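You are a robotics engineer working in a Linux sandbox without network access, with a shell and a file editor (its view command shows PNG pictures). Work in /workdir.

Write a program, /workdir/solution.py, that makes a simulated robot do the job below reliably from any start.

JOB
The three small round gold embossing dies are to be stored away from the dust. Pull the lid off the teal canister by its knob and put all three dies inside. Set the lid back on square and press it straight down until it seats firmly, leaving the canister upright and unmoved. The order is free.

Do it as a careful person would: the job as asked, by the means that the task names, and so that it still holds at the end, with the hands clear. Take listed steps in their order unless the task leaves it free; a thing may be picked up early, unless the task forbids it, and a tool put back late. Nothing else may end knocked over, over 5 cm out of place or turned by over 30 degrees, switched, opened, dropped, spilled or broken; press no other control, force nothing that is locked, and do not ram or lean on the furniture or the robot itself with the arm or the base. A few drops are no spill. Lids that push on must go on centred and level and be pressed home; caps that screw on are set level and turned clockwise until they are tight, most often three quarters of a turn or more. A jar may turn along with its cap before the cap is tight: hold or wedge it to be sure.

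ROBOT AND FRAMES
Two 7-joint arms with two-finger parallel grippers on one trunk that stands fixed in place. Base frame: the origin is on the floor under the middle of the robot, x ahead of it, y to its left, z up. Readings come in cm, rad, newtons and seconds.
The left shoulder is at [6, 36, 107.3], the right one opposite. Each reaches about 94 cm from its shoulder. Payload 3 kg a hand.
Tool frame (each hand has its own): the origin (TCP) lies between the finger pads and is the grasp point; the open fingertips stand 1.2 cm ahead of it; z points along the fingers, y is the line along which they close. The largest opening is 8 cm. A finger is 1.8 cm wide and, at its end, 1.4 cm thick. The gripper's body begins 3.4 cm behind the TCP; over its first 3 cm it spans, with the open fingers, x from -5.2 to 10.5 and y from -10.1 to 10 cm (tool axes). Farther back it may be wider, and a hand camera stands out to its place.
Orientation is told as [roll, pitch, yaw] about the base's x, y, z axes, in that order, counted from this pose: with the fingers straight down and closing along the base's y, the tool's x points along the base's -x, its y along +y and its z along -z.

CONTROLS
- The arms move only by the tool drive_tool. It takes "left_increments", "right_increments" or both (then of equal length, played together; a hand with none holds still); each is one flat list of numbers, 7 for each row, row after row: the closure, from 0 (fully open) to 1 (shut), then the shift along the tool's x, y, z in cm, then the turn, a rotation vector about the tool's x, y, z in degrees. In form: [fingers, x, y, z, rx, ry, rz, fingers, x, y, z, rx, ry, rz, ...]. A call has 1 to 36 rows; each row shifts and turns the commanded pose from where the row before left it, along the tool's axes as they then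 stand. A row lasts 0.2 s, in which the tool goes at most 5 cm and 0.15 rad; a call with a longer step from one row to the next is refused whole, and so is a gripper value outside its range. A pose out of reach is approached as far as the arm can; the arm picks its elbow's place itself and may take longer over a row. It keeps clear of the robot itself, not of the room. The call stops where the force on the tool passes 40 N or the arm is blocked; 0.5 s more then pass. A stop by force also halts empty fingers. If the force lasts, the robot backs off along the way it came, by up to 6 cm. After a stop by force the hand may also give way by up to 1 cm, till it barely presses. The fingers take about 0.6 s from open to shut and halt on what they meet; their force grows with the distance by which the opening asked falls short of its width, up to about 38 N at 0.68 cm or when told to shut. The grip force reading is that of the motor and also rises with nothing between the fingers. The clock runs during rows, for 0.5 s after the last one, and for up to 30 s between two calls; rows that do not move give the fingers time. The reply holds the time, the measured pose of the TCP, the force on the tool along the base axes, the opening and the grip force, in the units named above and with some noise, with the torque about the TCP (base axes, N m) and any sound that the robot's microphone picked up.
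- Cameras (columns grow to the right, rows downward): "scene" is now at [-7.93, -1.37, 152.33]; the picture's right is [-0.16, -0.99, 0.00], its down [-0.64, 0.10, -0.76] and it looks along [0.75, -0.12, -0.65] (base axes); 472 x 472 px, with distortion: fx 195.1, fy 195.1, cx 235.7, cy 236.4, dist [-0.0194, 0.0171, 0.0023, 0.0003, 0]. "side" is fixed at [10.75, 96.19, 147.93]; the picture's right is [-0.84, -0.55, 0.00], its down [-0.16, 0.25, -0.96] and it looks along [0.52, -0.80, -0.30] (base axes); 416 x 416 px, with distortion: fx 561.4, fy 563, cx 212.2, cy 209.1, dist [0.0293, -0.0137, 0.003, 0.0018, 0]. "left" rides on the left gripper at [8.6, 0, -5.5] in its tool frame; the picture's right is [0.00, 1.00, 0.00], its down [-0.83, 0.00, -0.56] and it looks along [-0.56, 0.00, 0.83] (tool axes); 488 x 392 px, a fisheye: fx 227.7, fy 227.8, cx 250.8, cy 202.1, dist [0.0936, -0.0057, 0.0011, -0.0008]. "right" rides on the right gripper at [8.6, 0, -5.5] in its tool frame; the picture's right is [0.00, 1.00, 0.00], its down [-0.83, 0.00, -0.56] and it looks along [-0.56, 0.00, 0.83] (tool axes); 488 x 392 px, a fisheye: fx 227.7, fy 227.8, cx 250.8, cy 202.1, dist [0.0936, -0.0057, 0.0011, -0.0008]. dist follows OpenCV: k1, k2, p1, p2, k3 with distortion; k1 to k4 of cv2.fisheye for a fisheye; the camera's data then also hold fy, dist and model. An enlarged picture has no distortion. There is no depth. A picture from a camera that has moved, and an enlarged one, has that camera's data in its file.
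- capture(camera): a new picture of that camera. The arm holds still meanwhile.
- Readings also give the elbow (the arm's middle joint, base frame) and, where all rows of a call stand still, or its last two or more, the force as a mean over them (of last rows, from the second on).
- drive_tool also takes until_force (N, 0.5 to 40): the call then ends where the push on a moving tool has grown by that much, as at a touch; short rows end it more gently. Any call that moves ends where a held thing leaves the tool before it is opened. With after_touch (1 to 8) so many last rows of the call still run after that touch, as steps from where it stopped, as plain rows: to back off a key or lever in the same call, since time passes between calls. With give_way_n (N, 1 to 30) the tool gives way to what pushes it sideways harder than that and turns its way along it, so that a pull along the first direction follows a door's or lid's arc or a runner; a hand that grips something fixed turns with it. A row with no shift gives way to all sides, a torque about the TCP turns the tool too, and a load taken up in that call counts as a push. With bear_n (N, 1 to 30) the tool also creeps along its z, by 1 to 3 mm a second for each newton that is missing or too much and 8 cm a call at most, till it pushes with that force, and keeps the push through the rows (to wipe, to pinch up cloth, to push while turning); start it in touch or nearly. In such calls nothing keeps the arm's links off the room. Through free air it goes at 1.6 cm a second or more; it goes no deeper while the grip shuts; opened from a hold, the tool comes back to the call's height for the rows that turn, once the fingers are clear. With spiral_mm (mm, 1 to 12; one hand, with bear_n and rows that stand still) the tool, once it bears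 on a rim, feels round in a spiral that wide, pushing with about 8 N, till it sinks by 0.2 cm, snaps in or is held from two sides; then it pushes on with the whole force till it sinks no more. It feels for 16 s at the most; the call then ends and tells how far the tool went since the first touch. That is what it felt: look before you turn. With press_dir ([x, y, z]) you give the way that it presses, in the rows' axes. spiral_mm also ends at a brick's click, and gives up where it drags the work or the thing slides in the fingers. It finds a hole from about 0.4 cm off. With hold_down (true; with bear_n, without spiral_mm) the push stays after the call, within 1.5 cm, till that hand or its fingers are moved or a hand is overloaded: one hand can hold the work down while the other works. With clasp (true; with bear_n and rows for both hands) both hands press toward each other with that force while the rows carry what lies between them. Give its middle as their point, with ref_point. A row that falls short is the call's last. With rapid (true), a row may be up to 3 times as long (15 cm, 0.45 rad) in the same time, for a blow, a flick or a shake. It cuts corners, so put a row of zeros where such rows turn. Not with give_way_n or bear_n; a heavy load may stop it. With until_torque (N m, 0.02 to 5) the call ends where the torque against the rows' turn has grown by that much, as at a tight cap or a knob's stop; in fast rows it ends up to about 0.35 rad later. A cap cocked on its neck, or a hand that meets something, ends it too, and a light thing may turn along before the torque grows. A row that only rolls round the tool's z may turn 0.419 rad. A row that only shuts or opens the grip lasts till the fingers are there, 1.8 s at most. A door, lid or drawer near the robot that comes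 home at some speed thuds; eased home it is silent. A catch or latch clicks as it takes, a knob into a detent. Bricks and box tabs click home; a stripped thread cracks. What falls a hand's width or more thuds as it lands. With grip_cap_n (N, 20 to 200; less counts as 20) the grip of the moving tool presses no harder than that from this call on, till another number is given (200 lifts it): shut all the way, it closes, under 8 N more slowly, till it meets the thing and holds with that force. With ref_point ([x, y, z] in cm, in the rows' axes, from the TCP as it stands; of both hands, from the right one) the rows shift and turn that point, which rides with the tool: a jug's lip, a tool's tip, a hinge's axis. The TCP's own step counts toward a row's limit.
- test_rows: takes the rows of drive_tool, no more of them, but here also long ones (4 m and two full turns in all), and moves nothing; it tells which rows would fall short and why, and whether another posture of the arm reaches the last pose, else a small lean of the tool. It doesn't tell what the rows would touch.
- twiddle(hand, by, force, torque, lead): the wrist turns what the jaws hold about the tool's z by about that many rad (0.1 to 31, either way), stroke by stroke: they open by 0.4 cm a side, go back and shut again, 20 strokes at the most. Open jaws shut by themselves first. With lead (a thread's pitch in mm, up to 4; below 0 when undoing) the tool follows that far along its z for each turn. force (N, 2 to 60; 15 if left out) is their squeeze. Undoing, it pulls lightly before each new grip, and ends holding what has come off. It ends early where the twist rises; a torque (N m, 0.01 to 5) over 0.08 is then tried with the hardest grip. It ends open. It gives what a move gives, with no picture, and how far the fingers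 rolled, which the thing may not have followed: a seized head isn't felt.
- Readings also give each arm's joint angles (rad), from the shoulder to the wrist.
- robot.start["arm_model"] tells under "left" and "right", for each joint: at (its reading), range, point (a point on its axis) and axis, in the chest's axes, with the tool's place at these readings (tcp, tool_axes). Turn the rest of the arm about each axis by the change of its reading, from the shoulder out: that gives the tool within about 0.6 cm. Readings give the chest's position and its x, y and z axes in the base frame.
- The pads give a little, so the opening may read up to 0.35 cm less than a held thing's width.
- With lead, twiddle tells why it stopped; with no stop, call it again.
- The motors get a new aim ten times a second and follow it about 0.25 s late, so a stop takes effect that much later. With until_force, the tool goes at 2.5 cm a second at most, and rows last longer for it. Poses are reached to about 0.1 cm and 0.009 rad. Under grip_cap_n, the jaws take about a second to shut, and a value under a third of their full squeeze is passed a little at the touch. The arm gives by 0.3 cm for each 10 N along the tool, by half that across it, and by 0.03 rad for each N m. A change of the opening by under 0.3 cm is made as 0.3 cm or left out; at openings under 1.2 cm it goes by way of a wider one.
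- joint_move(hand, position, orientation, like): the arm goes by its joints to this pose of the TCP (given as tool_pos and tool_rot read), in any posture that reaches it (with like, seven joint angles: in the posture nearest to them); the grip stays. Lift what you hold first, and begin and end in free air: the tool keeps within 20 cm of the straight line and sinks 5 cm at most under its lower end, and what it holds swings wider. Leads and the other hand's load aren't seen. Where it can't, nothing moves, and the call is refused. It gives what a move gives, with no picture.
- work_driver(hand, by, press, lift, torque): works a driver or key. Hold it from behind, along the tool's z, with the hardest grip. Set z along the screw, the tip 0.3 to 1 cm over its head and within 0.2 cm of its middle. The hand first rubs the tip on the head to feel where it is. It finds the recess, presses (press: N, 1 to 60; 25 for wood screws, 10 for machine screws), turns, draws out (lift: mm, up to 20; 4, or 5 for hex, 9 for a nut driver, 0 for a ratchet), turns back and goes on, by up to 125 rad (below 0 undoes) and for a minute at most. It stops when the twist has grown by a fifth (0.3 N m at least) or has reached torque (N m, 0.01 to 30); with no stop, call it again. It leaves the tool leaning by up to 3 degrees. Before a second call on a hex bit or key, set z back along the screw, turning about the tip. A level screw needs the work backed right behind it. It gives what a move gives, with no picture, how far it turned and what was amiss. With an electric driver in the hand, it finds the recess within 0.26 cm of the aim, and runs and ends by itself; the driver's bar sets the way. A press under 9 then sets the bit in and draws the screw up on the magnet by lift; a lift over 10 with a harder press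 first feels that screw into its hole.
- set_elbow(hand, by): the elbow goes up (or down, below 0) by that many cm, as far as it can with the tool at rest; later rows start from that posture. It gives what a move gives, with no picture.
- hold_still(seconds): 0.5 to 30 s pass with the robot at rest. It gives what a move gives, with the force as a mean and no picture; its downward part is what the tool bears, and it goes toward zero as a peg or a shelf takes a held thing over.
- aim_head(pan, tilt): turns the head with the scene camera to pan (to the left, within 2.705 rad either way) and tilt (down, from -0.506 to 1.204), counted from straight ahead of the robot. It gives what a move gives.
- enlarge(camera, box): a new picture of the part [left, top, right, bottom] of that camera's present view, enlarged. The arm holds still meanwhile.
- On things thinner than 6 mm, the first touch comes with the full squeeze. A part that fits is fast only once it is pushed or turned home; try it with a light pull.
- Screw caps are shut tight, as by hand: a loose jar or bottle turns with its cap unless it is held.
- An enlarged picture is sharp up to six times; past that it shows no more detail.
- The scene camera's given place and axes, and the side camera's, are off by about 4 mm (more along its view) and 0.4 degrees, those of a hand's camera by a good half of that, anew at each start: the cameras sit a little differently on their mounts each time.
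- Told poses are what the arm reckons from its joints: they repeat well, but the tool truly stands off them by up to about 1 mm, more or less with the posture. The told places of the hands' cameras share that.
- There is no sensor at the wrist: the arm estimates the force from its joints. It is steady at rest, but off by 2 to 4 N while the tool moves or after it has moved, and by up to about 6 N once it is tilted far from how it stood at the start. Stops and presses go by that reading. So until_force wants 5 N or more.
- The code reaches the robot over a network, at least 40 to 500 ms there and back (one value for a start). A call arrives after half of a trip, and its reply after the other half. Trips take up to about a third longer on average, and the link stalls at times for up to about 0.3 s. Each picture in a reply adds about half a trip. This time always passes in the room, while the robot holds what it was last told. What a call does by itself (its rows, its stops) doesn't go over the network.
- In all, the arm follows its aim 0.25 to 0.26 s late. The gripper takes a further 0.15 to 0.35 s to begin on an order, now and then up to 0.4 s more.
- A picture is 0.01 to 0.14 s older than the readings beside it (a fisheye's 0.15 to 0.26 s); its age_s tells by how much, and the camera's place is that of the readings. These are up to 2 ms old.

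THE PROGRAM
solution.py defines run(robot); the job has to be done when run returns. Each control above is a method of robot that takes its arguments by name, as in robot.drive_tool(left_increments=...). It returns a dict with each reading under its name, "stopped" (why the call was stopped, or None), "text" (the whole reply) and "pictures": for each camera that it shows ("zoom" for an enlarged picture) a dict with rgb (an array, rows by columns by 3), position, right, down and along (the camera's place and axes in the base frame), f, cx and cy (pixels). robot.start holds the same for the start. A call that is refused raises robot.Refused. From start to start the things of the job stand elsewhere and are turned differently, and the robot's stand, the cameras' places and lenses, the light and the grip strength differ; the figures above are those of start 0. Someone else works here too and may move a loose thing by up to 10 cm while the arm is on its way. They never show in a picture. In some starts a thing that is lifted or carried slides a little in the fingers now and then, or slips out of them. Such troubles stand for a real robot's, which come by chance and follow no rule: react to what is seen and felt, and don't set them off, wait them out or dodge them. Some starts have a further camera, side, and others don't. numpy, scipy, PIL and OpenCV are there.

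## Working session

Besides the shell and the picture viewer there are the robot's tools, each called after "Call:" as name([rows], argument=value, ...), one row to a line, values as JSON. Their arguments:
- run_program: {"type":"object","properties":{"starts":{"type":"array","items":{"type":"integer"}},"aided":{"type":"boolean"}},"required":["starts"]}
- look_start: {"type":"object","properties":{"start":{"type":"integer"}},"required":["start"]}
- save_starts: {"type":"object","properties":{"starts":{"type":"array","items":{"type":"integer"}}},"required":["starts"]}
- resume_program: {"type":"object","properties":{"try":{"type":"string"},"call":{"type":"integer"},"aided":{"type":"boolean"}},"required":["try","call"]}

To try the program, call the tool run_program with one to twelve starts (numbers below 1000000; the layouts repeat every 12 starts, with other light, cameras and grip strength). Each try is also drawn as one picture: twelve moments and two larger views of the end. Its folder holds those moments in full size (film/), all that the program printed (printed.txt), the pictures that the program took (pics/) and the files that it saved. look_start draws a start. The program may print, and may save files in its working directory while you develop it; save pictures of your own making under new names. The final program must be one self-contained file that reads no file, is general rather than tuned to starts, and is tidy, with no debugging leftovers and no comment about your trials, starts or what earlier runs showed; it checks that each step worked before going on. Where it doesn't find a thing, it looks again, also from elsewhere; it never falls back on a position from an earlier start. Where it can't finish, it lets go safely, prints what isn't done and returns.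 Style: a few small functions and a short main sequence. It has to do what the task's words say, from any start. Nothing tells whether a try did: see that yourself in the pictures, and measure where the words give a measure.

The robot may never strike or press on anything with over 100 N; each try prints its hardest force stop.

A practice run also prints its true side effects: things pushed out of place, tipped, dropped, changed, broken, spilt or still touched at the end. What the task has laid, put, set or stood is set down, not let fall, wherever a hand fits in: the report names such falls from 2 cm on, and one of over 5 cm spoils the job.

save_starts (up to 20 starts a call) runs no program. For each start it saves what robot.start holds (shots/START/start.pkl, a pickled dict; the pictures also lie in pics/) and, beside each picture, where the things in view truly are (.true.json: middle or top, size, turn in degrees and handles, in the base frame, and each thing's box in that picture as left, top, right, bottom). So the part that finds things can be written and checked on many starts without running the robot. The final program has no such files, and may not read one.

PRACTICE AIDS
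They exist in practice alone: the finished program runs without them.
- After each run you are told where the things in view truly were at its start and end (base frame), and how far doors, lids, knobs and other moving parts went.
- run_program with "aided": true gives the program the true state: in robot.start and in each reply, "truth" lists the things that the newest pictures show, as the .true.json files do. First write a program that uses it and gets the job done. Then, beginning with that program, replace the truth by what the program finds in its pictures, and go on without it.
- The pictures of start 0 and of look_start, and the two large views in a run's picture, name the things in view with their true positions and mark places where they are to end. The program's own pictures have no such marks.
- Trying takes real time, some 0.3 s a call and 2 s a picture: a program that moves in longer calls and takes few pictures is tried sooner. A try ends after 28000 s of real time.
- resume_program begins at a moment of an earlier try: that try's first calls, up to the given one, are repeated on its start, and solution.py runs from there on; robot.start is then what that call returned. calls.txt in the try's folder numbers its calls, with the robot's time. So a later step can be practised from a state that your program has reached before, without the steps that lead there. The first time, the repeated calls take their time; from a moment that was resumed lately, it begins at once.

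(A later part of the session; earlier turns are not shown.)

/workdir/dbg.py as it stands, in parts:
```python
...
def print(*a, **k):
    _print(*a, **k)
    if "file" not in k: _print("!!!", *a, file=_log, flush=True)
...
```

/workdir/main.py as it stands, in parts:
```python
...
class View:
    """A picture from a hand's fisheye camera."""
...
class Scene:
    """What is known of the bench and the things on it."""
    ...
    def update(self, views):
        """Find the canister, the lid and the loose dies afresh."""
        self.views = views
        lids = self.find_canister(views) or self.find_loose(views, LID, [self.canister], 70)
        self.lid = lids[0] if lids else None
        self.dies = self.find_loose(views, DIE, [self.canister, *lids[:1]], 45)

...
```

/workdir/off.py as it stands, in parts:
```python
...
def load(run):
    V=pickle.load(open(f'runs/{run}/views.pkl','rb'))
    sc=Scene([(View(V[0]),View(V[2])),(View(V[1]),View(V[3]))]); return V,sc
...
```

View /workdir/v/a.png

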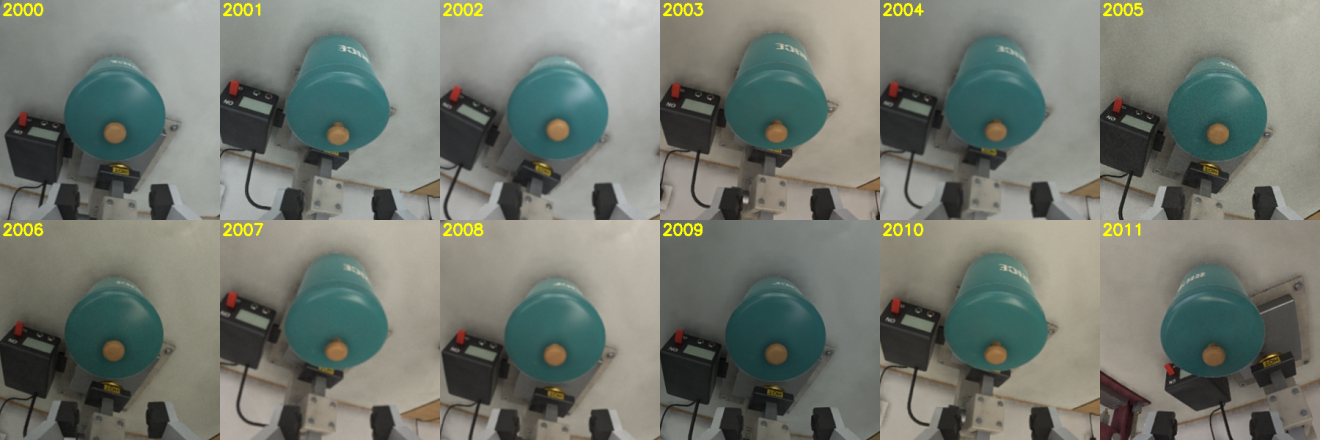

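```bash
cd /workdir && cat > t24.py <<'E'
import glob,json,cv2
from main import *
def view(f):
    c=json.load(open(f[:-4]+'.json')); c['rgb']=cv2.imread(f)[...,::-1]; return View(c)
for s in (2000,2007,2008,2011):
    F=sorted(glob.glob(f'runs/027_start{s}/pics/*.png')); F=[f for f in F if '000_' not in f]
    sc=Scene([(view(F[0]),view(F[2])),(view(F[1]),view(F[3]))]); last=None; out=[]
    for a,b in zip(F[4:],F[5:]):
        if a.endswith('left.png') and b.endswith('right.png') and int(b[-13:-10])==int(a[-12:-9])+1:
            sc.update([view(a),view(b)]); d=sorted(tuple(int(round(v)) for v in x.place[:2]) for x in sc.dies); out.append(' '.join(f'{x},{y}' for x,y in d))
    print(s,' | '.join(out))
E
python3 t24.py
```

```text
2000 57,-24 62,-11 70,-4 | 57,-24 62,-11 70,-4 | 62,-34 62,-11 69,-4 | 62,-34 62,-11 69,-4 | 62,-11 69,-4 | 62,-11 69,-4 | 69,-4 |  |  |  | 
2007 62,-16 62,10 73,18 | 60,3 62,-16 73,17 | 62,-16 73,17 | 62,-15 |  |  | 
2008 59,-29 65,-9 74,8 | 65,-9 74,8 | 65,-9 |  |  | 
2011 58,5 61,-16 67,15 | 58,5 67,15 | 67,15 | 64,22 |  |  | 
```

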